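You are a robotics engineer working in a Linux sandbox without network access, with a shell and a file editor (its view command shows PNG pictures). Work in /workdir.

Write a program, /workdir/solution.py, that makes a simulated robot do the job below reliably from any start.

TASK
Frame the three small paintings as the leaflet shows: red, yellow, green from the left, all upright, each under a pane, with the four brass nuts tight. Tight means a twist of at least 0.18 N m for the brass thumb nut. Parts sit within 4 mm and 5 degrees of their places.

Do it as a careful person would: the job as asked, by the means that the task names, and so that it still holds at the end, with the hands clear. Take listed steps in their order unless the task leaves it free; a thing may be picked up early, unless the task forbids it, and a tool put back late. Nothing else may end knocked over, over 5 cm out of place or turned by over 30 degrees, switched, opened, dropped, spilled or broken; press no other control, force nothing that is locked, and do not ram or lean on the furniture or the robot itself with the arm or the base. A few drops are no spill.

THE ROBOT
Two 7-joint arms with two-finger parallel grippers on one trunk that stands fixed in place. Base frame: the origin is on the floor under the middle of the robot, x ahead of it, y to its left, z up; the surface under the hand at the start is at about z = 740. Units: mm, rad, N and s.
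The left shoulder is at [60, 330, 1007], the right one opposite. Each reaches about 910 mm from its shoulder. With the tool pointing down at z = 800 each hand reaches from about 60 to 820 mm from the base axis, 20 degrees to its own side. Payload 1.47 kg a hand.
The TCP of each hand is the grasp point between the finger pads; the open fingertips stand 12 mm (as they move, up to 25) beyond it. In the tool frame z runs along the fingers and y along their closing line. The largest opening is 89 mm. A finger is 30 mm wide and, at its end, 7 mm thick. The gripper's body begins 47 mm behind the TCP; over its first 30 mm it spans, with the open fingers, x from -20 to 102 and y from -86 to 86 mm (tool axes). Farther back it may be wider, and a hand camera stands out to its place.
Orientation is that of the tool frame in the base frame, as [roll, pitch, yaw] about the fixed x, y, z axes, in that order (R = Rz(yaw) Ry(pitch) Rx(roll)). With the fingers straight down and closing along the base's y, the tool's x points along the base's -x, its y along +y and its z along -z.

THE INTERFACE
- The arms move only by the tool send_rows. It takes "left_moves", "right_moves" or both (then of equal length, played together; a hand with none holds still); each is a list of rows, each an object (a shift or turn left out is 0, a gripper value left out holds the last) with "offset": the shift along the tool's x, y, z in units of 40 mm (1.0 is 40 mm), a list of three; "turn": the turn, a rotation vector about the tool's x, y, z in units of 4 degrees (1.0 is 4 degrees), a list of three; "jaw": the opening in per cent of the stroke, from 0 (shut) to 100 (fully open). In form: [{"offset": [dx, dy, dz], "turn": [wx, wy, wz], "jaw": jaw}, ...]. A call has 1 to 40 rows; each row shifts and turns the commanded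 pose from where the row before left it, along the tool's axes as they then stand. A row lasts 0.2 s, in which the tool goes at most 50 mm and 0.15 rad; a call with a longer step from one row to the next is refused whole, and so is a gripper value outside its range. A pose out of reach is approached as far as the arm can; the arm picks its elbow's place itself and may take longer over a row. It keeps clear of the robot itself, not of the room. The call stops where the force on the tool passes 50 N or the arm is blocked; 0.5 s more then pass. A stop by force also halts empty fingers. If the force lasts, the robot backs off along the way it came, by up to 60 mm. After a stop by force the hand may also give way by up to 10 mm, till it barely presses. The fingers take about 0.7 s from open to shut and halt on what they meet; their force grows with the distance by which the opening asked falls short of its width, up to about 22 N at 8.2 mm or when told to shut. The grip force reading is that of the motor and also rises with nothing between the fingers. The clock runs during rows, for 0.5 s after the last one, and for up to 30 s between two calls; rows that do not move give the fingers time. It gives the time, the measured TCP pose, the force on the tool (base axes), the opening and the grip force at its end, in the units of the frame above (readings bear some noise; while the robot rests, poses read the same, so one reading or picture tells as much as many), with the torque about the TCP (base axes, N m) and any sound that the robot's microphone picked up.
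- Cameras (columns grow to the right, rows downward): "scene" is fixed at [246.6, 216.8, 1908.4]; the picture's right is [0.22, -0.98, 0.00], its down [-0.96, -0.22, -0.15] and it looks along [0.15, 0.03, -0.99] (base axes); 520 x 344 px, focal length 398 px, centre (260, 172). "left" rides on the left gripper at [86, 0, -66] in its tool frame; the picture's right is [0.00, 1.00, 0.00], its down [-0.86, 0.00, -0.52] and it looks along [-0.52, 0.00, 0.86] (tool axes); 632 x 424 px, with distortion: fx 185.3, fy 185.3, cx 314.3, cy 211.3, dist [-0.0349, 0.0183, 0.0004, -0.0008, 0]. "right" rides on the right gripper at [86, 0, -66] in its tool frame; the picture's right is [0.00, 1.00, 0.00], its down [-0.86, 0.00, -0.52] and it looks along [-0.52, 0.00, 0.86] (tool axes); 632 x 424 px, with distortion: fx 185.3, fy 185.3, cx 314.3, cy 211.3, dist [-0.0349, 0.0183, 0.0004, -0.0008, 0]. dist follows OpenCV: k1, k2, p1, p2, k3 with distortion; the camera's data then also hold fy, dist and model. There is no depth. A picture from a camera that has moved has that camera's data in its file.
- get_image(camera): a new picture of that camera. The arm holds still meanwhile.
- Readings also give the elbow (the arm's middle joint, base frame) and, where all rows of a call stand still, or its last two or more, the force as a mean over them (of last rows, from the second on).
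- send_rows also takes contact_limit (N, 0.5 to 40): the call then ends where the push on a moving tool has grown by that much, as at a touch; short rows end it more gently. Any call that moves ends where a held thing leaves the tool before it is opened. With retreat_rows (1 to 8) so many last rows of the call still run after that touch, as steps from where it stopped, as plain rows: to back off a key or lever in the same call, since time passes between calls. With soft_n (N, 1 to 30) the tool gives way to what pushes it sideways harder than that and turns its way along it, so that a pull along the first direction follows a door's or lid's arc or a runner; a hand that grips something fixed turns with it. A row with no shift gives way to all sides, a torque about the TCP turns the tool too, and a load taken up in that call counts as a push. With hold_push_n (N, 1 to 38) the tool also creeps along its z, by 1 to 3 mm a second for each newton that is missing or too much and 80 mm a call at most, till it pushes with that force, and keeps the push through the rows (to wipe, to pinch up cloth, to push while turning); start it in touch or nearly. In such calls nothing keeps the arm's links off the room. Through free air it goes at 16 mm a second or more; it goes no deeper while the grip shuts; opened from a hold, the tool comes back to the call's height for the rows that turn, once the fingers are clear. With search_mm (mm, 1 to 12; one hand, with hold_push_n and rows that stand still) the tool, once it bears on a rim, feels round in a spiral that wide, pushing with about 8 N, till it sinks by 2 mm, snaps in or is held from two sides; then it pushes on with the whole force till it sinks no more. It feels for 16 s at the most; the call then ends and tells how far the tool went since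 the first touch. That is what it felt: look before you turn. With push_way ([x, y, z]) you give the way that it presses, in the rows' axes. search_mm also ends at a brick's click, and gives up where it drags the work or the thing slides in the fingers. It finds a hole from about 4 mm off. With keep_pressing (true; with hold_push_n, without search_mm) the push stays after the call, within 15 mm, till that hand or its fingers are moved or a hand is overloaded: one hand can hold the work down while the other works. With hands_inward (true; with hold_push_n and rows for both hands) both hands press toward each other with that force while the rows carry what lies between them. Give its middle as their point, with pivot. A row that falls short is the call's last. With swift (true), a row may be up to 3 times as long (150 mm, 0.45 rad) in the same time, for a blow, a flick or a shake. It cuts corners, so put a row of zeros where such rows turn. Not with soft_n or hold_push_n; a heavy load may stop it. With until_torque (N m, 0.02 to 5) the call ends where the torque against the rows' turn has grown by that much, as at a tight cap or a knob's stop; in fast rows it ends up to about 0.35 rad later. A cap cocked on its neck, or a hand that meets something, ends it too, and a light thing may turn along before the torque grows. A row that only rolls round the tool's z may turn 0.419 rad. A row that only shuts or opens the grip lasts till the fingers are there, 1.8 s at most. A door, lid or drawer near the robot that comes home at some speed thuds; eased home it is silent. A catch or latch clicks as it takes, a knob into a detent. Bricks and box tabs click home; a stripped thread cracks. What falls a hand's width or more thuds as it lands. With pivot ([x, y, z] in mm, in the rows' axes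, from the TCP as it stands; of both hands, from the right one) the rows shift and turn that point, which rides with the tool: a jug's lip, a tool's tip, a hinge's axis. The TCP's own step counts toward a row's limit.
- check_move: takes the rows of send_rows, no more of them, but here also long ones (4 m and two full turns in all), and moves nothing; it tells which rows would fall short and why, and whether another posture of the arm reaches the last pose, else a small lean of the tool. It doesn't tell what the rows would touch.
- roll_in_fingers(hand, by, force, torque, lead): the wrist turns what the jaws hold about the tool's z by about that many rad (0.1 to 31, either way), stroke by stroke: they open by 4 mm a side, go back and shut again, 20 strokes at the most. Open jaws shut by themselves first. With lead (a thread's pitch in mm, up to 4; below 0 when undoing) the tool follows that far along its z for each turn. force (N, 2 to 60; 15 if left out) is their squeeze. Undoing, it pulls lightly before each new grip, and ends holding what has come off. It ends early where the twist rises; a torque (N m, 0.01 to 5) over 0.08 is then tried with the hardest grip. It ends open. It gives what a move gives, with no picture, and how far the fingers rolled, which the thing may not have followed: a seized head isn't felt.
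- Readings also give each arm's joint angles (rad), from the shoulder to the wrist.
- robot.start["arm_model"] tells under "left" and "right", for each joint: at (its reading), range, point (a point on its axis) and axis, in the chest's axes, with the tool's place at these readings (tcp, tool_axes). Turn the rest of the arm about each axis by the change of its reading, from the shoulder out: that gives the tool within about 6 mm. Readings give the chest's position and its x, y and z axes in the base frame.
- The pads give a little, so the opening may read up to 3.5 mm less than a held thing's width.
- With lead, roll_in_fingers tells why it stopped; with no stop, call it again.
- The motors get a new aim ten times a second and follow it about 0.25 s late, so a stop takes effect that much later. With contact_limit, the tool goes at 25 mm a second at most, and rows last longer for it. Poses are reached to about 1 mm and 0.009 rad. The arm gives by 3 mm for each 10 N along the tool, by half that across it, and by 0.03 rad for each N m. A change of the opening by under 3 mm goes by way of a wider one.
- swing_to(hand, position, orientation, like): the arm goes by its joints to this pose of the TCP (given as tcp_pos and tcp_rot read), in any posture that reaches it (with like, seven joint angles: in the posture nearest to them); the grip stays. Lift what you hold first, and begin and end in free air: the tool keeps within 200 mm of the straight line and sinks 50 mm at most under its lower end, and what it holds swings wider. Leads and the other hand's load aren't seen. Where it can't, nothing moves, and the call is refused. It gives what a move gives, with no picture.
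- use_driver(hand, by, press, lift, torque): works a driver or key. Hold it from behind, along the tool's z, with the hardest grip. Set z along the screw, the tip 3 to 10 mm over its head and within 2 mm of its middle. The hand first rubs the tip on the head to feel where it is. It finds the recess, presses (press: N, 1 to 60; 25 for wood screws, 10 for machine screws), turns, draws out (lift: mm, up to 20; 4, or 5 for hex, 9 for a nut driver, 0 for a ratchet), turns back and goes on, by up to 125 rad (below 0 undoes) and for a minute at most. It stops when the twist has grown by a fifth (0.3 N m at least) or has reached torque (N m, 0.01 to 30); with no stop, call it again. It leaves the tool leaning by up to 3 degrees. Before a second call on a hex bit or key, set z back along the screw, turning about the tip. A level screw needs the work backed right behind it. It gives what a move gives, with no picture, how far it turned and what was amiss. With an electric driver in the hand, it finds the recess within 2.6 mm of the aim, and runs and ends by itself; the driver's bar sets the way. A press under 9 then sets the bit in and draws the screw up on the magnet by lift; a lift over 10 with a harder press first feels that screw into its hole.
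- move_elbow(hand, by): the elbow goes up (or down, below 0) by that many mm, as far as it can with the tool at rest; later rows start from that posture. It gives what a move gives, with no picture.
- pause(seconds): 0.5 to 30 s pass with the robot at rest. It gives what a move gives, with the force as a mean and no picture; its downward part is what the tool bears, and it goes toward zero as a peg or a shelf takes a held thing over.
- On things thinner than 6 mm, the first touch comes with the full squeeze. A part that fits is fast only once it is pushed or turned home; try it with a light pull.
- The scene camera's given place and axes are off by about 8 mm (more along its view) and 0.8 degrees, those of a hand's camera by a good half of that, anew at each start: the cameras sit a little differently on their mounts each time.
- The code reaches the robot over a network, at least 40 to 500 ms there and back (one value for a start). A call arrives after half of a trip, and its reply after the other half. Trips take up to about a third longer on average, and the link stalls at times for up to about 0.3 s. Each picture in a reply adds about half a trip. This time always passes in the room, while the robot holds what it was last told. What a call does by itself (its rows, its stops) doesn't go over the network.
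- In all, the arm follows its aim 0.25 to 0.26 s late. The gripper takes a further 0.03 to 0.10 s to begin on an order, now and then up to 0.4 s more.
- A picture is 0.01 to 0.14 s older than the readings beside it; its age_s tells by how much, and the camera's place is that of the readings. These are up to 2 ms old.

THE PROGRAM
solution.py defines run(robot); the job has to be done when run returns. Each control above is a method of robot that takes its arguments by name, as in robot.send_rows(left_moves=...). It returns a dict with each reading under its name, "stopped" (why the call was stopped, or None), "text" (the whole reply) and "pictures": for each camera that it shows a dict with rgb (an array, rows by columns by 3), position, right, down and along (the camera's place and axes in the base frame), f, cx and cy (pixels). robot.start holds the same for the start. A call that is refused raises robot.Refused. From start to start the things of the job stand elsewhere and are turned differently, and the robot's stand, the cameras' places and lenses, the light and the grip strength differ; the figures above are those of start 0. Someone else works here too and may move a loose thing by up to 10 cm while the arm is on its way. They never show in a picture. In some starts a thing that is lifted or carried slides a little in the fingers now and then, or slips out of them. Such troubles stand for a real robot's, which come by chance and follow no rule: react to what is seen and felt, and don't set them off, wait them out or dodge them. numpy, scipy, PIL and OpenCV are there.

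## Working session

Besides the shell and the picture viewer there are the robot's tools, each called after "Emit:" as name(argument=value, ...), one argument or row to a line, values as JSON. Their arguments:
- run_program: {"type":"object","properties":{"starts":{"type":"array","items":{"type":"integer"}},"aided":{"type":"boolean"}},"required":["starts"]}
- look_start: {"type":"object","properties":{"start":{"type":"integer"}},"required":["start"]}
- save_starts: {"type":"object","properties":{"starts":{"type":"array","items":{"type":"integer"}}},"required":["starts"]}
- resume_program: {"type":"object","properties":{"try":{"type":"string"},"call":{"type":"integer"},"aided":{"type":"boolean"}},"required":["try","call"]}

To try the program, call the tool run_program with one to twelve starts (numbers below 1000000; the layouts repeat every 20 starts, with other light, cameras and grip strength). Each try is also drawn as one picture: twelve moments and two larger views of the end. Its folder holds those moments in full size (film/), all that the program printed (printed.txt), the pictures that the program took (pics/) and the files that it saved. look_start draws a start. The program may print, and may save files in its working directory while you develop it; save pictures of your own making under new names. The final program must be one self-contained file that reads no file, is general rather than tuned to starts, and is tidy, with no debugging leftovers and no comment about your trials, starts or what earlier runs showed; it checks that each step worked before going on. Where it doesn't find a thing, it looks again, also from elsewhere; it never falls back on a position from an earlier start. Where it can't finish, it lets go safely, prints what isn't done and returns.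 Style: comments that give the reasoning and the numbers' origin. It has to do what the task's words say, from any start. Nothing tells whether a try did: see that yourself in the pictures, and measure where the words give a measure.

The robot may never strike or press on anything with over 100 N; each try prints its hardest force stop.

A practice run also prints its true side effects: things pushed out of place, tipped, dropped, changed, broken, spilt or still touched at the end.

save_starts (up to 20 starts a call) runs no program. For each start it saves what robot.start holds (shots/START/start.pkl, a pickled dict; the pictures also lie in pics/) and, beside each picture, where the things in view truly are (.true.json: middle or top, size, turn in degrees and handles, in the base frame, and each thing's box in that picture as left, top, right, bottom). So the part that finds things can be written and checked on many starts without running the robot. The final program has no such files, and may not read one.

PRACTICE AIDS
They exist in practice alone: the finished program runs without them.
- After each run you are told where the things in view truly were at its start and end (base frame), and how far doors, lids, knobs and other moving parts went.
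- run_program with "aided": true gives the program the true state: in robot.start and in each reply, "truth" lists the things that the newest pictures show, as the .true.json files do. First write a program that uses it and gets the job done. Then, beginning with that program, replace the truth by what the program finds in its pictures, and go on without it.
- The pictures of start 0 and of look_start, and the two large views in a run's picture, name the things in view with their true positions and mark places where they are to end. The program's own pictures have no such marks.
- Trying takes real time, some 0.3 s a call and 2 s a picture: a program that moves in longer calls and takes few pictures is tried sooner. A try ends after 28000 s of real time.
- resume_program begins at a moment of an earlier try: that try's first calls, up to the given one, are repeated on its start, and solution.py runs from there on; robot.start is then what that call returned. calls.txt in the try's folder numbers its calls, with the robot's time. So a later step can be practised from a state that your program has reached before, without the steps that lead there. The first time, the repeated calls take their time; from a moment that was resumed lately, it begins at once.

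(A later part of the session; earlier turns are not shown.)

```bash
cd /workdir && sed -n 330,420p src/h_job.py; cat src/f_room.py
```

```text
        shift, swept, blocking = room.frame_shift()
        for part in blocking:
            self.find_again(part, Move(np.inf))
            move = room.by_way_of_table(part, None, keep_free=widened(swept[:, :2], 10))
            if np.isinf(move.cost):
                raise Trouble(f'there is no other place for the {part.shape.name} that lies before the frame')
            self.pick(part, move)
            self.set_down(move.hand, move.goal)
        hand = self.nearest_hand(room.frame)
        aim = room.frame[:3, 3] + shift
        self.locate_frame(hand)
        grip = min(grips_of(FRAME), key=lambda grip: grip.cost + sum(
            room.pose_cost(hand, pose(by) @ room.frame @ grip.tool, grip.width) for by in (0 * shift, shift)))
        goal = room.frame @ grip.tool
        self.travel(hand, pose(25 * UP) @ goal, grip.width + 14)
        hand.align(pose((FRAME.depth + 2) * UP) @ goal, finger_points(grip.width), 1.2, 1.0)
        if hand.feel(goal[:3, 3] - hand.tool()[:3, 3], 4) > FRAME.depth - 3.2:
            raise Trouble('the fingers found no hold on the frame')
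        hand.jaw(0)
        before = hand.tool()
        hand.feel((aim - room.frame[:3, 3]) * (1, 1, 0), 15)
        room.frame = pose((hand.tool() - before)[:3, 3] * (1, 1, 0)) @ room.frame
        hand.jaw(grip.width + 14)
        self.locate_frame(hand)

    def finish(self):
        self.empty_hands()
        for hand in self.hands:
            self.park(hand)


def run(robot):
    job = Job(robot)
    try:
        job.do()
        print('The three paintings are framed and the four nuts are tight.')
    except Exception as trouble:         # whatever it was, the hands must still let go and draw back
        missing = [seat.shape.name for step in STEPS for seat in step if seat not in job.room.filled]
        print(f'Stopped: {trouble}. Not done: {", ".join(missing) or "the last check of the nuts"}.')
    try:
        job.finish()
    except (Trouble, robot.Refused) as trouble:
        print(f'The hands are not clear of the work: {trouble}.')
# ---------------------------------------------------------------------------
# What is known of the table, and plans that fit into it
# ---------------------------------------------------------------------------

AREA = (180, -640), (960, 900)       # the part of the room that the hands can reach, and a little more


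class Part:
    """A loose part. It is astray if it fell, was moved or did not go in: then it may lie anyhow, also on the work."""

    def __init__(self, shape, where, astray=False):
        self.shape, self.pose, self.astray = shape, where, astray
        self.bumps = []          # where the fingertips were to go in the tries to take it that failed

    def falls_from(self, where):
        self.pose, self.astray = pose((*where[:2, 3], TABLE + 8), yaw_of(where)), True

    def is_upset(self):
        """A nut falls back onto its collar from up to 48 degrees; a plate is too low to be met at a steep lean."""
        return lean_of(self.pose) > (25 if self.shape.holds is PLATE_HOLDS else 48)

    def grips(self):
        """The ways to take it as it lies."""
        usual = [] if self.is_upset() else grips_of(self.shape)
        if self.shape.holds is PLATE_HOLDS and lean_of(self.pose) > 10:
            return usual + sloping_grips(self)
        return usual or righting_grips(self)


class Seat:
    """Where a part belongs, in the frame's axes.

    entry   the height of the part's underside at which it first meets a rim or a stud
    lean_to   the way in which it may be pushed for its neighbours to have room
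    """

    def __init__(self, shape, place, yaw, entry, lean_to=(0, 0, 0)):
        self.shape, self.pose, self.entry, self.lean_to = shape, pose(place, yaw), entry, np.array(lean_to)
        self.solid = np.sort(apply(self.pose, shape.solid), 0)

    def goals(self, frame):
        return [frame @ self.pose @ pose(yaw=turn) for turn in self.shape.turns]

    def holds(self, frame, where):
        """Is a part at this pose in the seat, or can it be brought in without lifting it?"""
        if self.shape is NUT:
            return apart(frame @ self.pose, where) < 4
        # The play allows about 2 mm at the corners. A plate that hangs on its pocket's rim can be pushed in.
        leeway = (12, 5, 12) if self.shape.holds is PLATE_HOLDS else (3.5, 3.5, 2.5)
        return any(np.all(abs(corners(inverse(goal) @ where, self.shape.solid) - self.shape.hull) < leeway)
                   for goal in self.goals(frame))


# The leaflet's steps. Seen with the paintings upright, the frame's x runs to the right.
STEPS = [
    [Seat(shape, (k * PITCH, 0, POCKET_FLOOR), 0, FRAME_TOP) for k, shape in zip((-1, 0, 1), PAINTINGS)],
    [Seat(PANE, (k * PITCH, 0, POCKET_FLOOR + 6), 0, FRAME_TOP) for k in (-1, 0, 1)],
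    [Seat(MOUNT, (0, 0, FRAME_TOP), 0, STUD_TOP)],
    [Seat(SHORT_RAIL, (k * 133, 0, MOUNT_TOP), 90, STUD_TOP, (k, 0, 0)) for k in (-1, 1)],
    [Seat(LONG_RAIL, (0, k * 60, MOUNT_TOP), 0, STUD_TOP - 7, (0, k, 0)) for k in (-1, 1)],
    [Seat(NUT, (x, y, RAIL_TOP), 0, STUD_TOP) for x, y in STUDS],
]


class Grip:
    """A way to hold a part.

    tool    the tool's pose in the part's axes
    depth   how far the fingertips go past the part's top
    seats   whether the part can be put into its seat so
    laid    the part's pose over a level place as it is let go there
    """

    def __init__(self, tool, width, depth, cost=0.0, seats=False, laid=np.eye(4)):
        self.tool, self.width, self.depth, self.cost, self.seats, self.laid = tool, width, depth, cost, seats, laid
        self.open, self.shut = np.vstack([finger_points(width + 14), BODY_POINTS]), finger_points(width)


@functools.cache
def grips_of(shape):
    # A part may be fetched with the tool leaning, which reaches 4 mm farther for each degree.
    leans = (0, -10, 10, -20, 20) if shape.holds is PLATE_HOLDS else (0,) if shape is FRAME else (0, -10, 10)
    grips = []
    for (x, y, yaw, width), flip, lean in itertools.product(shape.holds, (0, 180), leans):
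        tool = (pose((x, y, shape.size[2] - shape.depth), yaw + flip) @ pose(tilt=(0, lean, 0))
                @ tool_pose(fingertip(width) * UP, 0))
        # A long rail's end shows in the picture only if it is the near one and lies under the camera.
        unseen_end = shape is LONG_RAIL and x * tool[0, 0] <= 0
        off_axis = shape is NUT and (x, y) != (0, 0)
        # A plate taken by its ends leaves the fingers little room, so that is the last resort.
        cost = 0.03 * np.hypot(x, y) + abs(lean) / 4 + 3 * unseen_end + 3 * off_axis + 13 * (width > 70)
        grips.append(Grip(tool, width, shape.depth, cost, not lean and not off_axis))
    return grips


def grip_to_turn(shape, tool, width, depth, cost, turned):
    """A grip with which the part is let go turned so, as soon as it or a fingertip touches the ground."""
    lowest = apply(turned, np.vstack([shape.hull, apply(tool, finger_points(width))]))[:, 2].min()
    return Grip(tool, width, depth, cost, laid=pose(-lowest * UP) @ turned)


def sloping_grips(part):
    """Ways to take a plate that leans on something, with the tool about upright and the pads across its slope.

    It is let go with the tool leaning up to 20 degrees the other way, and falls flat.
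    """
    shape, depth, grips = part.shape, 8, []
    for side in range(0, 360, 90):
        width, length = shape.size[:2] if side % 180 else shape.size[1::-1]
        rise, cant, level, _ = (part.pose @ pose(yaw=side))[2]
        if rise < 0.7 * abs(cant):
            continue
        for along, lean, yaw in itertools.product((0, -0.15, 0.15, -0.3, 0.3), (0, -10, 10, -20, 20), (0, 180)):
            slope = np.degrees(np.arctan2(rise, level)) + lean
            axes = pose(shape.size[2] * UP, side) @ pose((along * length, 0, 0), tilt=(0, slope, 0))
            tool = axes @ tool_pose((fingertip(width) - depth) * UP, yaw)
            cost = lean_of(part.pose @ axes) / 4 + 5 * abs(along)
            grips.append(grip_to_turn(shape, tool, width, depth, cost, pose(tilt=min(0, 20 - slope) * axes[:3, 1])))
    return grips


def righting_grips(part):
    """Ways to take a nut or rail that lies on its side or back, and to let it go turned towards upright.

    Over the table the tool can lean 25 degrees with its camera down, 50 with it up, and 42 sideways.
    That rights a part from its side, and brings a nut from its back onto its side.
    """
    shape, on_back = part.shape, lean_of(part.pose) > 135
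    upper_side = np.degrees(np.arctan2(part.pose[2, 1], part.pose[2, 0]))
    # Each way is: the tool's yaw, lean and offset along its x, the width held, and the turn before letting go.
    if shape is NUT:
        # It is held near the fingers' lower corner, which then stays clear of the ground. Where
        # there is no room to lean, it is first carried into the open as it lies.
        ways = [(0, -25, 9, 26, 75)] if on_back else [(0, -22, 9, 26, 68), (180, 40, -9, 26, 62)]
        yaws = [0] if on_back else range(0, 360, 90)
        ways += [(yaw, 0, x, 14 if yaw % 180 else 26, 0) for yaw in yaws for x in (-9, 9)]
        sides, past, depth = (range(0, 360, 15), 3.5, 15) if on_back else ([upper_side], 7, 19)
    else:
        ways = [(yaw, 0, x, 14, 42) for yaw in (-90, 90) for x in (0, -20, 20)]
        sides, past, depth = [90 * np.sign(upper_side)], shape.depth - 12, shape.depth
    grips = []
    for side, (yaw, lean, x, width, turn) in itertools.product(sides, ways):
        # These axes have z upwards as the part lies, and y along the line that it is to be turned about.
        lying = pose((shape.size[2] / 2 + (shape is NUT)) * UP, side) @ pose(tilt=(0, 180 if on_back else 90, 0))
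        tool = lying @ pose(yaw=yaw) @ pose(tilt=(0, lean, 0)) @ tool_pose((x, 0, fingertip(width) - past), 0)
        turned = pose(yaw=side) @ pose(tilt=(0, turn, 0)) @ inverse(lying)
        grips.append(grip_to_turn(shape, tool, width, depth, 0 if turn else 12, turned))
    return grips


class Move:
    """One hand takes a part to a goal: its seat, or (seat None) a place to be picked up from again."""

    def __init__(self, cost, hand=None, grip=None, goal=None, seat=None):
        self.cost, self.hand, self.grip, self.goal, self.seat = cost, hand, grip, goal, seat


def cheapest(moves):
    return min(moves, key=lambda move: move.cost, default=Move(np.inf))


class Room:
    def __init__(self, hands):
        self.hands = hands
        self.frame = self.leaflet = None
        self.loose = []          # parts that were seen lying about
        self.filled = []         # seats that have their part
        self.rests = []          # level places that a part was taken from
        self.vacant = []         # seats that have been felt to be empty since a part was last picked up
        self.sweeps = {}         # what seat_cost has worked out for nuts
        self.sheet = self.bare = self.rim = None     # the table from above, its free cells, its outline

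    def has(self, shape):
        return any(seat.shape is shape for seat in self.filled)

    def on_studs(self):
        return [seat for seat in self.filled if seat.pose[2, 3] >= FRAME_TOP]

    def covers(self, but=None):
        """The rails and nuts that are in place, as things that stand in a camera's way."""
        return [(self.frame @ seat.pose, seat.shape) for seat in self.on_studs()
                if seat is not but and seat.shape is not MOUNT]

    def bare_edges(self):
        """The frame's own edges. In a filled pocket the plate's edge shows better, and would pass for the rim."""
        outline, *pockets = FRAME.edges
        return [outline] + [pocket for pocket, seat in zip(pockets, STEPS[0]) if seat not in self.filled]

    def landmarks(self):
        """Edges that have no play on the frame: its studs, the nuts on them, and its own while they show."""
        stud = [stud_edges(RAIL_TOP if self.has(SHORT_RAIL) else MOUNT_TOP)]
        marks = [] if self.has(MOUNT) else self.bare_edges()
        for seat in STEPS[-1]:
            place = seat.pose[:3, 3]
            marks += ([edges.shifted(place) for edges in NUT.edges] if seat in self.filled
                      else [edges.shifted(place * (1, 1, 0)) for edges in stud])
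        return marks

    def seat_of(self, part):
        """The seat that a loose part has got into by itself, or without all having gone to plan."""
        return next((seat for step in STEPS for seat in step if seat.shape is part.shape
                     and seat not in self.filled and seat.holds(self.frame, part.pose)), None)

    def known(self, but=None):
        """The pose and shape of every part whose place is sure, loose or seated."""
        return ([(part.pose, part.shape) for part in self.loose if part is not but and not part.astray]
                + [(self.frame @ seat.pose, seat.shape) for seat in self.filled])

    def screens(self, part, where):
        """What may hide the edges of a part that lies there, or be taken for them."""
        screens = [(other, shape) for other, shape in self.known(but=part)
                   if (shape.size[2] > 10 or shape is part.shape is PANE) and apart(other, where) < 250]
        beside_frame = not within(*relative(self.frame, where[:3, 3])[:2], *FRAME.size[:2])
        return screens + [(self.frame, FRAME)] * beside_frame

    def can_lie(self, part, where):
        """Not in the air, not inside the work, not in a seat that is empty, and not where its like is known to be."""
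        hull, middle = apply(where, part.shape.hull), apply(where @ part.shape.middle, [(0, 0, 0)])
        # Away from the frame nothing is higher than a pane on its tray, 18 mm.
        return (-4 < hull[:, 2].min() - TABLE < (60 if self.at_frame(hull) else 22)
                and (part.shape is NUT or self.above_ground(middle) > 0)
                and not any(seat.shape is part.shape and seat.holds(self.frame, where) for seat in self.vacant)
                and not any(clearance(middle, other, shape.solid) < 1.5
                            for other, shape in self.known(but=part) if shape.colour == part.shape.colour))

    def at_frame(self, points):
        """Is one of the points over the frame, or within 20 mm of it?"""
        return clearance(points, self.frame, box(330, 184, -9, 99)) < 0

    def above_ground(self, points):
        """How far points stay clear of the table and the work."""
        solids = FRAME_SOLIDS + [seat.solid for seat in self.filled]
        return min(points[:, 2].min() - TABLE, clearance(points, self.frame, solids))

    def clear_of_furniture(self, points):
        """Clear of the leaflet, and of the robot's stand with the feet of the arms?"""
        if self.leaflet is not None and clearance(points, self.leaflet, LEAFLET + [[-10, 0, 0], [0, 0, 0]]) <= 0:
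            return False
        return points[:, 0].min() > 135

    def pose_cost(self, hand, tool, width):
        """Infinite if the hand cannot work at this pose; above zero near its limits."""
        stretch = max(hand.stretch(tool), hand.stretch(pose(50 * UP) @ tool))
        wrist = abs(hand.wrist(tool)) + lean_of(tool @ DOWN) * 0.7
        if stretch > REACH or wrist > WRIST_RANGE:
            return np.inf
        if not self.clear_of_furniture(apply(tool, np.vstack([finger_points(width + 14), BODY_POINTS]))):
            return np.inf
        # A lean across the arm's plane twists the forearm.
        across = np.degrees(np.arcsin(abs((pose(yaw=-hand.bearing(tool)) @ tool)[1, 2])))
        return max(0, stretch - REACH + 12) / 6 + max(0, wrist - 100) / 20 + max(0, across - 20) / 2

    def grip_cost(self, hand, part, where, grip):
        """The same for gripping a part at `where`, with the room that the fingers have there."""
        tool = where @ grip.tool
        cost = grip.cost + self.pose_cost(hand, tool, grip.width)
        if np.isinf(cost):
            return cost
        points = apply(tool, grip.open)
        gap = min([clearance(points, self.frame, FRAME_SOLIDS + [seat.solid for seat in self.filled])]
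                  + [clearance(points, other.pose, other.shape.solid) for other in self.loose if other is not part])
        sunk = -min(gap, self.above_ground(apply(tool, grip.shut)))
        tips = apply(tool, finger_ends(grip.width))
        cost += sum(12 * ramp(np.linalg.norm(tips[:, None] - bump, axis=2).min(), 45, 0) for bump in part.bumps)
        # What is not bare table may be a tray's rim, which is 10 mm high.
        cost += 2 * sum(tip[2] < TABLE + 5 and not self.sheet.at(self.bare, tip) for tip in tips)
        return cost + 1.5 * np.clip(6 - gap, 0, 6) + 4 * max(0, sunk - 0.8)

    def seat_cost(self, hand, goal, grip, shape):
        """The same for putting a part into its seat; a nut is turned there in strokes of 140 degrees."""
        tool = goal @ grip.tool
        if shape is not NUT:
            return self.pose_cost(hand, tool, grip.width)
        key = hand, tuple(tool.round(3).flat)        # a nut's many grips and turns come to a few tool poses
        if key not in self.sweeps:
            sweep = (self.pose_cost(hand, tool @ pose(yaw=turn), grip.width) for turn in range(0, 141, 20))
            self.sweeps[key] = max(sweep) if hand.wrist(tool) > 0 else np.inf
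        return self.sweeps[key]

    def seat_costs(self, seat, frame):
        """For each hand and grip the best way to seat the part."""
        return [cheapest(Move(self.seat_cost(hand, goal, grip, seat.shape), hand, grip, goal, seat)
                         for goal in seat.goals(frame))
                for hand in self.hands for grip in grips_of(seat.shape) if grip.seats]

    def moves_from(self, part, where, endings):
        for end in endings:
            if np.isfinite(end.cost):
                yield Move(end.cost + self.grip_cost(end.hand, part, where, end.grip),
                           end.hand, end.grip, end.goal, end.seat)

    def direct(self, part, seat):
        return cheapest(self.moves_from(part, part.pose, self.seat_costs(seat, self.frame)))

    def free_cells(self, but=None):
        free = self.bare.copy()
        for where, solid in [(part.pose, part.shape.solid) for part in self.loose if part is not but]:
            free[self.sheet.polygon(corners(where, solid + [[-6], [6]]))] = 0
        return free

    def resting_places(self, part, keep_free):
        """Level poses at which the part can be put down, the nearest to both arms first."""
        free = self.free_cells(but=part)
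        free[self.sheet.polygon(corners(self.frame, FRAME.solid + [[-12], [12]]))] = 0
        if keep_free is not None:
            free[self.sheet.polygon(keep_free)] = 0
        length, width, _ = part.shape.size
        # The fingers need 16 mm on the two sides that they hold; elsewhere 6 will do.
        length, width = (length + 32, width + 12) if part.shape.holds[0][2] else (length + 12, width + 32)
        if part.shape is NUT:    # it may be held from any side, and may roll
            length = width = 70
        places = []
        for yaw in range(0, 180, 30):
            score, _ = self.sheet.match([free], lambda x, y: 1.0 * within(x, y, length, width),
                                        np.hypot(length, width) / 2, [yaw])
            # The middle of a free patch is safer than its edge, so the patches are thinned first.
            fits = (score > 0.999).astype(np.uint8)
            depth = cv2.distanceTransform(fits, cv2.DIST_L2, 3)
            fits = (depth > 0) & (depth >= np.minimum(cv2.dilate(depth, np.ones((9, 9), np.uint8)), 4))
            _, first = np.unique(self.sheet.points[fits] // 24, axis=0, return_index=True)
            places += [pose(point, yaw) for point in self.sheet.points[fits][first]]
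        if keep_free is None and lean_of(part.pose) < 10:
            places += [rest.pose for rest in self.rests if np.array_equal(rest.shape.size[:2], part.shape.size[:2])
                       and all(apart(rest.pose, other.pose) > 70 for other in self.loose)]
        middle = pose((470, 0, 0))
        return sorted(places, key=lambda where: apart(where, middle) + 0.3 * apart(where, part.pose))

    def by_way_of_table(self, part, seat, starts=None, keep_free=None):
        """The best move to a resting place from which the part can then be seated.

        starts limits the hands and grips, as for a part that is already held.
        """
        starts = starts or [Move(self.grip_cost(hand, part, part.pose, grip), hand, grip)
                            for grip in part.grips() for hand in self.hands]
        starts = sorted((move for move in starts if np.isfinite(move.cost)), key=lambda move: move.cost)[:8]
        endings = self.seat_costs(seat, self.frame) if seat else []
        found = []
        for place in self.resting_places(part, keep_free):
            for where in (place, place @ pose(yaw=180)):
                move = cheapest(Move(start.cost + self.grip_cost(start.hand, part, where @ start.grip.laid, start.grip),
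                                     start.hand, start.grip, where @ start.grip.laid) for start in starts)
                if seat and np.isfinite(move.cost):
                    move.cost += cheapest(self.moves_from(part, where, endings)).cost
                if np.isfinite(move.cost):
                    found.append(move)
            if len(found) > 24:
                break
        return cheapest(found)

    def plan(self, part, seat):
        if part.is_upset():
            return self.by_way_of_table(part, None)
        move = self.direct(part, seat)
        if move.cost > 12:
            detour = self.by_way_of_table(part, seat)
            detour.cost += 12
            move = cheapest([move, detour])
        return move

    def workable(self, frame):
        """Can every empty seat be reached if the frame lies there? The nuts' are the hardest."""
        seats = [seat for step in STEPS[::-1] for seat in step if seat not in self.filled]
        return all(np.isfinite(cheapest(self.seat_costs(seat, frame)).cost) for seat in seats)

    def frame_shift(self):
        """The shortest slide of the frame over the bare table that makes it workable.

        Gives the shift, the corners of the ground that it sweeps, and the loose parts in the way.
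        """
        free = self.bare.copy()
        # Beside a part the table was hidden from the cameras for some 15 mm.
        for where, solid in [(part.pose, part.shape.solid) for part in self.loose] + [(self.frame, FRAME.solid)]:
            free[self.sheet.polygon(corners(where, solid + [[-16], [16]]))] = 1
        # It may overhang the table's edge by a little.
        free[self.sheet.polygon(widened(self.rim, 25)) & ~self.sheet.polygon(widened(self.rim, -8))] = 1
        options = []
        for shift in itertools.product(range(-130, 41, 10), range(-100, 101, 10), [0]):
            solid = FRAME.solid + [[-5], [5]]
            swept = np.vstack([corners(self.frame, solid), corners(pose(shift) @ self.frame, solid)])
            cells = self.sheet.polygon(swept)
            if np.count_nonzero(cells & (free == 0)) < 12:
                blocking = [part for part in self.loose
                            if (cells & self.sheet.polygon(corners(part.pose, part.shape.solid))).any()]
                options.append((np.linalg.norm(shift) + 80 * len(blocking), np.array(shift, float), swept, blocking))
        for _, shift, swept, blocking in sorted(options, key=lambda option: option[0]):
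            # 5 mm short of the aim must do too, for the frame gives a little in the fingers.
            if shift.any() and self.workable(pose(shift - 5 * unit(shift)) @ self.frame):
                return shift, swept, blocking
        raise Trouble('there is no place for the frame at which the hands reach all of it')


def widened(outline, by):
    """A convex outline with its corners moved out along both axes."""
    return outline + by * np.sign(outline - (outline.min(0) + outline.max(0)) / 2)
```

```bash
cd /workdir && cat src/g_scout.py
```

```text
# ---------------------------------------------------------------------------
# Going about and looking
# ---------------------------------------------------------------------------

def attitudes(shape, astray):
    """The turns that a fit is begun with. Even at the start a rail or nut may lie aslant on a tray's rim."""
    # One side may rest on something up to 35 mm high.
    pitch, roll = np.minimum(18, 2000 / shape.size[:2])
    tilts = [(0, 0, 0)]
    if astray or shape.colour in ('wood', 'brass'):
        tilts += [(-roll, 0, 0), (roll, 0, 0)]
    if astray or shape is NUT:
        tilts += [(0, -pitch, 0), (0, pitch, 0)]
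    turns = [pose(tilt=tilt) for tilt in tilts]
    if astray and shape.colour == 'wood':            # on its side
        turns += [pose(tilt=(tilt, 0, 0)) for tilt in (-90, 90)]
    if astray and shape is NUT:                      # on its back or on its side
        turns += [turn @ pose(tilt=(180, 0, 0)) for turn in turns]
        turns += [pose(yaw=yaw) @ pose(tilt=(90, 0, 0)) for yaw in range(0, 360, 30)]
    if astray and shape.holds is PLATE_HOLDS:        # standing against the frame, which may make it look square
        turns += [pose(tilt=(0, tilt, 0)) for tilt in (-55, 55)]
        turns += [pose(yaw=yaw) @ pose(tilt=(48, 0, 0)) for yaw in range(0, 360, 90)]
    return turns


def measure(part, views, guess, screens):
    """The pose of a part near a rough one."""
    shape, middle = part.shape, guess @ part.shape.middle
    tries = []
    for rise, turn in itertools.product((0, -7, 7), attitudes(shape, part.astray)):
        start = pose(middle[:3, 3] + rise * UP, yaw_of(guess)) @ turn @ inverse(shape.middle)
        # A nut is too small to show a tilt of a few degrees, so it is taken to be level if that fits nearly as well.
        level = shape is NUT and abs(turn[2, 2]) > 0.999
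        fit = refine([Fit(shape.edges, start, LEVEL if level else LOOSE, screens)], views, (9, 6, 4, 2.5, 1.5, 1.0))
        merit = fit.merit() * (1.15 if level else 1)
        if shape is NUT and lean_of(fit.pose) > 135:
            merit *= 0.8 + 0.45 * shows_collar(fit.pose, views)
        tries.append((merit, fit))
        if fit.support > 0.88 and not part.astray:
            break
    return max(tries, key=lambda item: item[0])[1]


def shows_collar(where, views):
    """How plainly (0 to 1) the rim of a nut's collar shows as a ring; the outline is much the same both ways up."""
    rings = apply(where, [[s[0] for s in circle(radius, 0, count=36)] for radius in np.arange(7, 11.1, 0.5)])
    light = np.hstack([log_colour(sample(view.image, view.project(rings)))[..., :2].mean(2) for view in views])
    # Across the rim the log of the brightness bends by 0.2 or more; on the head's flat top by about 0.1 at most.
    return ramp(np.percentile(abs(light[4:] + light[:-4] - 2 * light[2:-2]).max(0), 70), 0.08, 0.2)


def colour_share(shape, where, views):
    """How much of a painting at this pose has the painting's colour, in the view that shows the most of it."""
    points = apply(where, list(itertools.product(range(-21, 22, 3), range(-33, 34, 3), [shape.size[2]])))
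    return max(np.mean(sample(view.maps()[shape.colour], view.project(points)) * view.sees(points)) for view in views)


def measure_held(shape, view, held, screens):
    """The pose of a part that was at `held` in the tool's axes, but may have slid since."""
    # Between the pads it can slide along x and z and turn about y; little else. One picture does not
    # tell how far off a nut is, so its depth in the fingers is left to the touch on the stud.
    turn, (depth, pitch) = abs(held[:3, :3].T), (0.1, 1) if shape is NUT else (0.5, 2)
    belief = np.r_[turn @ (1.5, 0.3, depth), turn @ (0.7, pitch, 0.7)]
    # The long edges agree wherever it has slid to, so the fit is begun at several places. Each try has
    # a handicap, for a wider search finds some more edges by chance.
    tries = [(0.05 * (x != 0), x, 1, (2.5, 2, 1.5, 1.0)) for x in (0, -3, 3, -6, 6, -9, 9)]
    tries.append((0.15, 0, 3, (10, 7, 4, 2.5, 1.5, 1.0)))
    fits = [(handicap, refine([Fit(shape.edges, view.tool @ pose((x, 0, 0)) @ held, belief * looseness, screens)],
                              [view], radii)) for handicap, x, looseness, radii in tries]
    return max(fits, key=lambda item: item[1].support - item[0])[1]


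def stood_upright(where, views):
    """The painting's pose with its y towards the top. All three show a pale plant whose leaves rise from the stem."""
    x, y = np.meshgrid(np.arange(-20.0, 21), np.arange(-32.0, 33))
    points, rising = apply(where, np.dstack([x, y, np.full_like(x, 6)])), 0.0
    for view in views:
        seen = cv2.erode(view.sees(points).astype(np.uint8), np.ones((5, 5), np.uint8))
        pale = cv2.GaussianBlur(log_colour(sample(view.image, view.project(points))[..., 2]), (0, 0), 1)
        upwards, across = np.gradient(pale)
        # Right of the stem, the edges of a rising leaf have slopes of opposite signs; left of it, of the same.
        rising -= (np.clip(x / 6, -1, 1) * upwards * across * seen * seen[::-1]).sum()
    return where if rising > 0 else where @ pose(yaw=180)


class Scout:
    """Moves the hands over the table and keeps the Room up to date."""

    def __init__(self, robot):
        self.robot = robot
        self.hands = self.left, self.right = Hand(robot, 'left'), Hand(robot, 'right')
        self.room = Room(self.hands)

    # -- getting about --

    def travel(self, hand, goal, opening=None):
        """Only one arm is over the work at a time."""
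        self.park(self.other(hand))
        self.move(hand, goal, opening)

    def move(self, hand, goal, opening):
        """Up to a safe height, across, and down to the goal; if need be by a way nearer to the robot."""
        outline = np.vstack([hand.outline(), finger_points(opening or hand.read('width'))])

        def lack(tool):
            return max(0.0, SAFE - apply(tool, outline)[:, 2].min())

        def raised(tool):
            return pose(lack(tool) * UP) @ tool

        def drawn_back(tool, by):
            return pose((-np.clip(tool[0, 3] - 380, 0, by), 0, 0)) @ tool

        if hand.twist() > 26 and apart(hand.tool(), goal) > 80:
            # A swing may dip by 50 mm on its way, and the end of a held rail by some more.
            hand.rise(lack(pose(-65 * UP) @ hand.tool()))
            hand.untwist()
        elif lack(hand.tool()) > 4:
            hand.rise(lack(hand.tool()))
        start, end, routes = hand.tool(), raised(goal), []
        for by in (0, 40, 80, 130, 190, 260):
            stations = [drawn_back(start, by), drawn_back(end, by), end] if by else [end]
            path = hand.line(start, stations[0], unwound=hand.unwound_wrist())
            for a, b in zip(stations, stations[1:]):
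                path += hand.line(a, b)
            path = [raised(tool) for tool in path]
            routes.append((sum(not self.room.clear_of_furniture(apply(tool, outline)) for tool in path), by, path))
            if routes[-1][0] == 0:
                break
        hand.follow(min(routes)[2], opening, rest=0 if lack(goal) else 2)
        if lack(goal):
            # A long move can end 5 mm off, so the way down is a move of its own.
            hand.go(goal, step=25.0, contact_limit=GUARD)

    def park(self, hand):
        place = tool_pose((330, 560 * hand.outward, 980), 180)
        if apart(hand.tool(), place) > 30:
            self.move(hand, place, None if hand.part else STROKE)

    def other(self, hand):
        return self.right if hand is self.left else self.left

    def nearest_hand(self, where):
        return min(self.hands, key=lambda hand: np.linalg.norm(where[:3, 3] - hand.shoulder))

    def look(self, hand, tool):
        """A picture from as near to this pose as the arm's reach and the leaflet allow."""
        outline = hand.outline() if hand.part else np.vstack([finger_points(STROKE), BODY_POINTS])
        tool = hand.within_reach(pose(max(0.0, SAFE - apply(tool, outline)[:, 2].min()) * UP) @ tool)
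        way = (tool[:3, 3] - hand.shoulder) * (1, 1, 0)
        tool = pose(unit(way) * max(0.0, 190 - np.linalg.norm(way))) @ tool      # the elbow bends no further
        while tool[0, 3] > 400 and not self.room.clear_of_furniture(apply(tool, outline)):
            tool = pose((-10, 0, 0)) @ tool
        excess = hand.wrist(tool) - np.clip(hand.wrist(tool), -WRIST_RANGE, WRIST_RANGE)
        self.travel(hand, tool @ pose(yaw=excess), None if hand.part else STROKE)
        return hand.view()

    def look_from_both_sides(self, hand, shape, where, tool=None):
        """Two pictures 110 mm apart, from just high enough to show all of the part."""
        top = apply(where, shape.size[2] * UP)
        if tool is None:
            tool = min((tool_pose(top, yaw_of(where) + shape.view_yaw + flip) for flip in (0, 180)),
                       key=lambda tool: abs(hand.wrist(tool)))
        tool = tool_pose(top, yaw_of(tool @ DOWN))
        ahead = relative(tool, corners(where, shape.solid))[:, 0].max() * 0.45 - 45
        sides = [tool @ pose((ahead, side, -65 - 0.22 * shape.size.max())) for side in (-55, 55)]
        return [self.look(hand, side) for side in sorted(sides, key=lambda side: apart(side, hand.tool()))]

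    def touch(self, hand, where, headroom=7):
        """How high above the frame's underside the surface is that is expected at this tool pose."""
        opening = 14
        self.travel(hand, pose((fingertip(opening) + headroom + 7) * UP) @ where, opening)
        hand.align(pose((fingertip(opening) + headroom) * UP) @ where, [(0, 0, 0)], 2.0, 2.0)
        hand.feel(-(headroom + 7) * UP, 3)
        return hand.tips() - self.room.frame[2, 3]

    # -- the first look round --

    def survey(self):
        """Find everything roughly. The frame serves to check both cameras."""
        views = self.look_round()
        _, frame = next(self.likely_places(FRAME, views, AREA, TABLE + FRAME_TOP, 3.0, 1))
        # The frame is the same both ways round; its top is taken to be the side away from the robot.
        self.room.frame = frame if frame[0, 1] > 0 else frame @ pose(yaw=180)
        self.room.leaflet = find_leaflet(views, self.room.frame)
        first_place = self.room.frame
        self.feel_height(self.left, self.calibrate(self.left, LEVEL))
        # Both arms read true to well under a millimetre, so the second may lean on the first one's result.
        self.calibrate(self.right, (0.7, 0.7, 0.01, 0.01, 0.01, 0.2))
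        self.map_table(views)
        self.room.leaflet = find_leaflet(views, first_place)
        # Long before short and paintings before nuts: the one could pass for the other.
        kit = [(painting, 1) for painting in PAINTINGS]
        for shape, count in kit + [(MOUNT, 1), (LONG_RAIL, 2), (SHORT_RAIL, 2), (NUT, 4), (PANE, 3)]:
            step = 2 if shape in (NUT, PANE) else 3
            for _, where in self.likely_places(shape, views, AREA, shape.height, step, count):
                self.room.loose.append(Part(shape, stood_upright(where, views) if shape in PAINTINGS else where))

    def look_round(self):
        """Four pictures from high up show the whole table, and where it is free."""
        views = [self.look(hand, tool_pose((480, y, 1005), yaw)) for hand, y, yaw in (
            (self.right, -330, 270), (self.right, 20, 270), (self.left, 560, 90), (self.left, 200, 90))]
        self.map_table(views)
        return views

    def map_table(self, views):
        room = self.room
        room.sheet = Sheet(views, *AREA, TABLE, 2.0)
        room.bare = bare_table(room.sheet)
        count, labels, stats, _ = cv2.connectedComponentsWithStats(room.bare)
        large = np.isin(labels, [k for k in range(1, count) if stats[k, cv2.CC_STAT_AREA] > 1500])
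        if not large.any():
            raise Trouble('the table is not to be seen')
        room.rim = cv2.convexHull(room.sheet.points[large][:, :2].astype(np.float32))[:, 0]

    def likely_places(self, shape, views, area, height, step, count, part=None):
        """Candidates for a shape: on the table, and not where something other than `part` is known to be."""
        room = self.room
        # On the frame, or higher than a tray, a part may lie on others: only those of much its colour are left out.
        similar = ('yellow', 'brass') if shape.colour in ('yellow', 'brass') else (shape.colour,)
        on_top = part is not None and height - shape.size[2] > TABLE + 15
        known = [(where, other) for where, other in room.known(but=part)
                 if other.colour in similar or apart(where, room.frame) > 150 and not on_top]
        # A strip of the wooden floor beside the table would pass for a rail.
        sheet = Sheet(views, *area, height, step, room.leaflet, widened(room.rim, 0 if shape.colour == 'wood' else 15),
                      [corners(where, other.solid + [[-2], [2]]) for where, other in known])
        return candidates(shape, sheet, count)

    def calibrate(self, hand, belief):
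        """Find how the camera sits on the hand, from pictures of the frame with the hand turned four ways."""
        for _ in range(3):
            centre = apply(self.room.frame, FRAME_TOP * UP)
            bearing = hand.bearing(tool_pose(centre, 0))
            inward = pose(yaw=bearing)[:3, :3] @ (0, -25, 0)
            ways = [(90, (0, 0, 0)), (150, inward), (210, (0, -25, 0)), (270, (0, 0, 0))]
            ways.sort(key=lambda way: way[0] * -np.sign(hand.unwound_wrist()))
            views = [self.look(hand, tool_pose(centre, bearing + yaw, tilt) @ pose((-20, 0, -110)))
                     for yaw, tilt in ways]
            hand.camera.correction = np.eye(4)
            fit = refine([Fit(FRAME.edges, self.room.frame, belief)], views, (12, 8, 6, 4, 2.5, 1.5, 1, 1), hand.camera)
            # Each picture must agree by itself, or the frame was moved in between.
            if all(support(FRAME.edges, fit.pose, view) > 0.45 for view in views) and fit.support > 0.6:
                self.room.frame = fit.pose
                return views
            hand.camera.correction = np.eye(4)
            self.search_frame(hand)
            belief = (10, 10, belief[2], 0.01, 0.01, 10)
        raise Trouble('the frame back is not to be found')

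    def feel_height(self, hand, views):
        """Pictures hardly tell a lower frame from a higher camera; a touch on the frame's wall does."""
        room = self.room
        tools = [room.frame @ tool_pose((x, y, FRAME_TOP), yaw) for x, y, *_ in FRAME.holds for yaw in (0, 180)]
        tool = min(tools, key=lambda tool: hand.stretch(tool) + abs(hand.wrist(tool)))
        error = self.touch(hand, tool) - FRAME_TOP
        if abs(error) < 3:
            fit = Fit(FRAME.edges, pose(error * UP) @ room.frame, SLIDING)
            room.frame = refine([fit], views, (4, 2.5, 1.5, 1, 1), hand.camera).pose

    # -- the frame --

    def track_frame(self, views, screens=(), leeway=0.5):
        """Correct the frame's pose by what is within 2.5 mm of where it should be; tells whether it is there.

        Mount and rails have play, so they only bear witness; the pose comes from the landmarks.
        """
        room, screens = self.room, list(screens)
        own = Fit(room.landmarks(), room.frame, (leeway, leeway, 0.01, 0.01, 0.01, 0.4 * leeway), screens)
        fits = [own] + [Fit(seat.shape.edges[:1], room.frame @ seat.pose, SEATED, screens + room.covers(but=seat))
                        for seat in room.on_studs() if seat.shape is not NUT]
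        refine(fits, views, (2.5, 2.0, 1.5, 1.0))
        if sum(fit.count - 0.45 * fit.seen for fit in fits) <= 0 or own.count < max(6, 0.3 * own.seen):
            return False
        room.frame = own.pose
        return True

    def locate_frame(self, hand):
        """Measure the frame from two pictures that show all of it."""
        room = self.room
        if hand.part and hand.part.shape.size[0] > 100:      # it would hide too much
            hand = self.other(hand)
        edges, lift = (MOUNT.edges, pose(FRAME_TOP * UP)) if room.has(MOUNT) else (room.bare_edges(), np.eye(4))
        for _ in range(3):
            views = self.look_from_both_sides(hand, FRAME, room.frame)
            rough = refine([Fit(edges, room.frame @ lift, SLIDING, room.covers())], views, (8, 6, 4, 2.5, 1.5, 1.0))
            if rough.support > 0.45:
                room.frame = rough.pose @ inverse(lift)
                if self.track_frame(views, leeway=2.0):
                    return
            self.search_frame(hand)
        raise Trouble('the frame back is not to be found')

    def search_frame(self, hand):
        """Find the frame roughly after it has been moved, looking from higher up and round about."""
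        room = self.room
        shape, height = (MOUNT, MOUNT_TOP) if room.has(MOUNT) else (FRAME, FRAME_TOP)
        for aside in (0, 150, -150, 300, -300):
            centre = apply(room.frame, height * UP) + (0, aside, 0)
            view = self.look(hand, tool_pose(centre, 180) @ pose((-20, 0, -220)))
            score, where = next(self.likely_places(shape, [view], (centre - 330, centre + 330), centre[2], 3.0, 1))
            if score > 0.6:
                yaw = yaw_of(room.frame) + (yaw_of(where) - yaw_of(room.frame) + 90) % 180 - 90
                room.frame = pose((*where[:2, 3], room.frame[2, 3]), yaw)
                return
        raise Trouble('the frame back is not to be found')

    # -- loose parts --

    def guesses(self, part, views, centre, span):
        """Where in these pictures, within span of the centre, the part may be: scores and poses, the best first."""
        shape = part.shape
        # It may lie on anything from the table to the studs; two pictures agree only at its true height.
        heights = TABLE + shape.size[2] + (np.arange(2, 51, 8) if len(views) > 1 else np.array([8, 26]))
        step, area = 1.5 if span < 200 else 2.0 if shape.size[0] < 100 else 2.5, (centre - span, centre + span)
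        places, distinct = [], []
        for height in heights:
            places += self.likely_places(shape, views, area, height, step, 3, part)
        for score, where in sorted(places, key=lambda place: -place[0]):
            if score > 0.1 and all(apart(where, other) > 15 for _, other in distinct):
                distinct.append((score, where))
        return distinct

    def recognise(self, part, views, guess):
        """The fit of the part near this guess, if it can be believed."""
        shape, room = part.shape, self.room
        fit = measure(part, views, guess, room.screens(part, guess))
        if shape in PAINTINGS and colour_share(shape, fit.pose, views) < 0.25:       # all three have the same edges
            return None
        if lean_of(fit.pose) > 36 and shape.size[2] < 10:
            # Only against the frame can a plate stand so steeply, and stray edges easily look like that.
            if shape is MOUNT or fit.support < 0.75 or not room.at_frame(apply(fit.pose, shape.hull)):
                return None
        enough = fit.support > shape.least and fit.count > max(36, 0.55 * shape.size.max())
        return fit if enough and room.can_lie(part, fit.pose) else None

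    def inspect(self, hand, part, tool=None):
        """Measure a part from close by; tells whether it is there, or near there."""
        shape, room, views, gone_round = part.shape, self.room, [], False
        for _ in range(4):
            views = views[-2:] + self.look_from_both_sides(hand, shape, part.pose, tool)
            fit, tool = None if part.astray else self.recognise(part, views, part.pose), None
            if fit is None:
                part.astray = True
                places = self.guesses(part, views, part.pose[:3, 3], shape.size.max() / 2 + 130)
                guesses = [where for score, where in places if score > 0.25][:4]
                fits = [self.recognise(part, views, where) for where in guesses + [part.pose]]
                fit = max(filter(None, fits), key=Fit.merit, default=None)
            if fit is not None:
                moved, part.pose = apart(fit.pose, part.pose), fit.pose
                if moved < 25:
                    if shape in PAINTINGS:
                        part.pose = stood_upright(part.pose, views)
                    elif shape is NUT and lean_of(part.pose) < 1:        # so that some grips lie along the rails
                        part.pose = pose(part.pose[:3, 3], yaw_of(room.frame))
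                    return True
            elif guesses and apart(guesses[0], part.pose) > 25:          # it lies off the middle of these pictures
                part.pose = guesses[0]
            elif guesses and not gone_round:
                # Something of its colour is there, but maybe edge on or half hidden: look from another side.
                gone_round, tool = True, views[-1].tool @ pose(yaw=np.copysign(90, hand.wrist(views[-1].tool)))
            else:
                break
        return False

    def search(self, shape, near):
        """Look over the table, beginning at `near`, until a loose part of this shape is found."""
        room, part, tried, doubtful = self.room, Part(shape, near, astray=True), [], []

        def found(where):
            if any(apart(where, other) < 25 for other in tried):
                return False
            tried.append(where)
            part.pose = where
            if self.inspect(self.nearest_hand(where), part):
                room.loose.append(part)
            return part in room.loose

        # The places overlap widely, for a pane shows only from 25 degrees or more beside the upright.
        spots = [pose((x, y, 0)) for x in (400, 620) for y in range(-420, 721, 190)]
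        for spot in [near] + sorted(spots, key=lambda spot: apart(spot, near)):
            centre = np.r_[spot[:2, 3], shape.height]
            view = self.look(self.nearest_hand(spot), tool_pose(centre + (120 + shape.size.max() / 3) * UP, 180))
            for score, where in self.guesses(part, [view], centre, 300):
                if score > shape.likely and found(where):
                    return
                doubtful.append((score, where))
        if not any(found(where) for _, where in sorted(doubtful, key=lambda item: -item[0])[:12]):
            raise Trouble(f'no {shape.name} is to be found')
```

```bash
cd /workdir && ls runs | tail -30; ls runs/024_start42 | head -20; sed -n 515,540p runs/024_start42/calls.txt | cut -c1-400; cat runs/024_start42/printed.txt; cat dev/hook.py; cat dev/nuttest.py
```

```text
023_start26
023_start29
023_start30
023_start31
023_start34
023_start35
023_start36
023_start37
023_start38
023_start39
024_start40
024_start41
024_start42
024_start43
024_start44
024_start45
024_start46
024_start47
024_start48
024_start49
024_start50
024_start51
025_start42
025_start43
025_start44
025_start49
025_start50
025_start51
025_start62
025_start69
calls.txt
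film
film.png
pics
printed.txt
solution.py
515 968.1 s send_rows
516 969.3 s send_rows
517 970.6 s send_rows
518 972.0 s send_rows
519 975.2 s send_rows
520 975.3 s get_image
521 977.0 s send_rows
522 978.4 s send_rows
523 979.5 s send_rows
524 980.6 s send_rows
525 981.6 s send_rows
526 983.0 s send_rows
527 986.5 s send_rows
528 988.9 s send_rows
529 990.3 s swing_to
530 992.4 s send_rows
531 995.5 s send_rows
532 996.7 s send_rows
533 998.4 s send_rows
534 999.4 s send_rows
535 1000.4 s send_rows
536 1002.4 s send_rows
537 1003.5 s send_rows
538 1004.8 s send_rows
539 1005.0 s get_image
540 1006.6 s send_rows
Trying again: the green painting slipped out of the left hand.
Trying again: the left hand met something on its way.
The three paintings are framed and the four nuts are tight.


# ======================= development hook (not part of the final program) =======================
import pickle, time, traceback, sys, functools
np.set_printoptions(precision=2, suppress=True, linewidth=220)
LOG = []; TRUTH = {}; STATE = dict(job=None, depth=0, stack=[], troubles=0); LIMIT = 3000; TROUBLES = 6
NAMES = {'frame back': FRAME, 'window mount': MOUNT, 'acrylic pane': PANE, 'brass thumb nut': NUT, 'short frame rail': SHORT_RAIL,
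         'long frame rail': LONG_RAIL, **{p.name: p for p in PAINTINGS}}
OUT = []
def say(*a):
    job = STATE['job']; t = max(h.reply['clock'] for h in job.hands) if job else 0
    OUT.append('%6.1f ' % t + '  ' * len(STATE['stack']) + ' '.join(str(x) for x in a))
def P(w): return '(%.1f %.1f %.1f y%.1f t%.1f)' % (*w[:3, 3], yaw_of(w), lean_of(w))
def vs(shape, w):
    ts = [t for t in (LOG[-1]['truth'] or []) if NAMES.get(t['name']) is shape] if LOG else []
    if not ts: return ''
    c = apply(w, (25 if shape is FRAME else shape.size[2] / 2) * UP); t = min(ts, key=lambda t: np.linalg.norm(c - t['centre']))
    m = 360 if shape in PAINTINGS else 180
    return 'TRUE-ERR %s yaw %.1f tilt %d' % ((c - t['centre']).round(1), 0 if shape is NUT else (yaw_of(w) - t['yaw'] + m / 2) % m - m / 2, t['tilt'])
def safely(f, *a):
    try: return f(*a)
    except Exception as e: return 'HOOK ERROR %r' % e
def wrap(cls, name, before=None, after=None):
    f = getattr(cls, name)
    @functools.wraps(f)
    def g(self, *a, **k):
        if before: say(name, safely(before, self, *a))
        STATE['stack'].append(name)
        try: r = f(self, *a, **k)
        except Trouble as e:
            if not hasattr(e, 'told'): e.told = say('TROUBLE', e); STATE['troubles'] += 1
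            raise
        finally: STATE['stack'].pop()
        if after:
            m = safely(after, self, r, *a)
            if m is not None: say(name, '->', m)
        return r
    setattr(cls, name, g)
def _view(self):
    if self.reply['clock'] > LIMIT or STATE['troubles'] > TROUBLES: raise KeyboardInterrupt('dev limit')
    r = self.robot.get_image(camera=self.side); pic = r['pictures'][self.side]
    v = View(pic, self.camera, self.tool(), self.read('width')); job = STATE['job']
    LOG.append(dict(side=self.side, pic={k: x for k, x in pic.items() if k != 'rgb'}, tool=self.tool(), width=self.read('width'), truth=r.get('truth'),
                    stack=list(STATE['stack']), corr=self.camera.correction.copy(), off=self.camera.offset, frame=job.room.frame,
                    held=(self.part.shape.name, self.held.copy()) if self.part else None, filled=[(s.shape.name, s.pose) for s in job.room.filled],
                    loose=[(p.shape.name, p.pose) for p in job.room.loose], astray=[p.astray for p in job.room.loose], leaflet=job.room.leaflet))
    v.number = len(LOG)
    return v
Hand.view = _view
_refine = refine
def refine(fits, views, radii=(6, 4, 2.5, 1.5, 1.0), camera=None):
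    f = _refine(fits, views, radii, camera)
    if STATE['stack'] and STATE['stack'][-1] in ('pick', 'track_frame', 'locate_frame'):
        d = inverse(f.start) @ f.pose
        say('fit', f.edges[0].material, '#', [v.number for v in views], 'sup %.2f n %d' % (f.support, f.count), 'moved', d[:3, 3], turn_of(d), ' '.join('%d/%d' % (g.count, g.seen) for g in fits[1:]))
    return f
_measure = measure
def measure(part, views, guess, screens):
    f = _measure(part, views, guess, screens); say('measure' + '*' * part.astray + ' #', [v.number for v in views], P(f.pose), 'sup %.2f n %d' % (f.support, f.count), vs(part.shape, f.pose)); return f
_mh = measure_held
def measure_held(shape, view, held, screens):
    f = _mh(shape, view, held, screens); d = inverse(view.tool) @ f.pose @ inverse(held)
    say('held #', view.number, 'sup %.2f n %d' % (f.support, f.count), 'moved', (inverse(view.tool) @ f.pose)[:3, 3] - held[:3, 3], turn_of(d)); return f
_send = Hand.send
def send(self, rows, **o):
    try: return _send(self, rows, **o)
    finally:
        j = self.read('joint angles'); st = self.reply['stopped']
        extra = [l for l in self.reply['text'].split('\n') if any(w in l for w in ('sound', 'hear', 'leant', 'short'))]
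        if (st and 'as much as was asked' not in st) or extra or abs(j[6]) > 2.85 and self.reply['clock'] > 15: say('!!', self.side, st, extra, j, P(self.tool() @ DOWN))
Hand.send = send
_align = Hand.align
def align(self, goal, points, *a, **k):
    t = self.reply['clock']; _align(self, goal, points, *a, **k); e = inverse(goal) @ self.tool()
    say('align %.1fs' % (self.reply['clock'] - t), 'miss %.2f' % np.linalg.norm(apply(goal, points) - apply(self.tool(), points), axis=1).max(), e[:3, 3], turn_of(e))
Hand.align = align
wrap(Hand, 'feel', after=lambda s, r, way, force: 'left %.1f of %.1f tips %.1f part %s F %s T %s %s' % (r, np.linalg.norm(way), s.tips(), (s.tool() @ s.held)[:3, 3].round(1) if s.part else '', s.read('wrist_force'), s.read('torque'), 'stop' if s.reply['stopped'] else ''))
wrap(Hand, 'jaw', after=lambda s, r, w: '%.0f: w %.1f f %.0f tips %.1f F %s' % (w, s.read('width'), s.read('gripper_force'), s.tips(), s.read('wrist_force')))
wrap(Job, 'calibrate', lambda s, h, b: h.side, lambda s, r, h, b: '%s %s %s %s' % (h.camera.correction[:3, 3], turn_of(h.camera.correction), P(s.room.frame), vs(FRAME, s.room.frame)))
wrap(Job, 'feel_height', None, lambda s, r, h, v: '%s %s %s' % (h.camera.correction[:3, 3], P(s.room.frame), vs(FRAME, s.room.frame)))
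wrap(Job, 'survey', None, lambda s, r: 'leaflet %s ' % P(s.room.leaflet) + ' '.join(p.shape.name[:5] + P(p.pose) for p in s.room.loose))
wrap(Job, 'track_frame', None, lambda s, r, *a, **k: '%s %s %s' % (r, P(s.room.frame), vs(FRAME, s.room.frame)))
wrap(Hand, 'untwist', lambda s: '%s %s' % (s.side, s.read('joint angles')), lambda s, r: s.read('joint angles')[2] if s.twist() > 8 else None)
wrap(Job, 'search_frame', lambda s, h: h.side)
wrap(Job, 'locate_frame', lambda s, h: h.side)
wrap(Job, 'inspect', lambda s, h, p, *a: '%s %s %s' % (h.side, p.shape.name, P(p.pose)), lambda s, r, *a: None if r else 'NOT FOUND')
wrap(Job, 'search', lambda s, sh, near: sh.name)
wrap(Job, 'fill', lambda s, p, seat: '===== %s %s' % (p.shape.name, seat.pose[:3, 3]))
wrap(Job, 'pick', lambda s, p, m: '%s cost %.1f grip %s goal %s %s j %s' % (m.hand.side, m.cost, P(m.grip.tool @ DOWN), P(m.goal), 'seat' if m.seat else 'RELAY', m.grip.width))
wrap(Job, 'set_down', lambda s, h, w: P(w), lambda s, r, h, w: h.read('joint angles') if lean_of(w) > 10 else None)
wrap(Job, 'sight', None, lambda s, r, h, placed: '%s %s elbow %s' % (P(h.tool() @ h.held), vs(h.part.shape, h.tool() @ h.held), h.read('elbow')))
wrap(Job, 'insert', lambda s, *a: '')
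wrap(Job, 'touch', None, lambda s, r, *a: '%.1f' % r)
wrap(Job, 'squeeze', lambda s, seat, axis: axis)
wrap(Job, 'catch_thread', None, lambda s, r, *a: r)
wrap(Job, 'bed_down', None, lambda s, r, *a: None if r else 'NOT DOWN')
wrap(Job, 'tighten', lambda s, *a: '')
wrap(Job, 'reach_for_stud', lambda s, seat, h: '===== again %s' % seat.pose[:3, 3])
wrap(Room, 'frame_shift', None, lambda s, r: '%s blocking %s' % (r[0], [p.shape.name for p in r[2]]))
_run = run
_init = Job.__init__
def __init(self, robot): _init(self, robot); STATE['job'] = self
Job.__init__ = __init
class Spy:
    def __init__(s, r): s.r = r
    def __getattr__(s, n): return getattr(s.r, n)
    def roll_in_fingers(s, **k):
        r = s.r.roll_in_fingers(**k); h = k['hand']
        say('roll', k['by'], r['stopped'], r.get('fingers rolled'), r.get('strokes'), r[h + '_tcp_pos'], r[h + '_joint angles'][6], r[h + '_width'],
            [l for l in r['text'].split('\n') if not l.startswith(('left_', 'right_', 'chest', 'clock', 'stopped', 'fingers', 'strokes', 'truth'))][:6])
        return r
def run(robot):
    t0 = time.time()
    try: _run(Spy(robot))
    except BaseException: say(traceback.format_exc()); print(traceback.format_exc()[-300:])
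    finally:
        say('END real %.0f s' % (time.time() - t0)); print(OUT[-1])
        open('trace.txt', 'w').write('\n'.join(OUT) + '\n'); pickle.dump(LOG, open('log.pkl', 'wb'))
_do = Job.do
def do(self):
    _do(self)
    STATE['troubles'] = 0
    for k, seat in enumerate(self.room.filled[-4:]):
        hand = self.reach_for_stud(seat, RAIL_TOP); hand.jaw(0); hand.send([{}] * 4)
        def truth():
            ts = self.robot.get_image(camera=hand.side).get('truth') or []; c = apply(self.room.frame @ seat.pose, 7 * UP)
            return [(t['name'][:5], t['yaw']) for t in ts if t['name'] == 'frame back' or 'nut' in t['name'] and np.linalg.norm(c - t['centre']) < 8]
        t0, a, T = hand.read('torque')[2], truth(), []
        for _ in range(14):
            hand.send([{'turn': [0, 0, (-1.0 if k % 2 == 0 else 1.0) / 4]}, {}, {}]); T.append(round(hand.read('torque')[2] - t0, 2))
        say('NUTTEST', 'undo' if k % 2 == 0 else 'tighten', hand.side, T, a, truth()); hand.jaw(40)
Job.do = do
```

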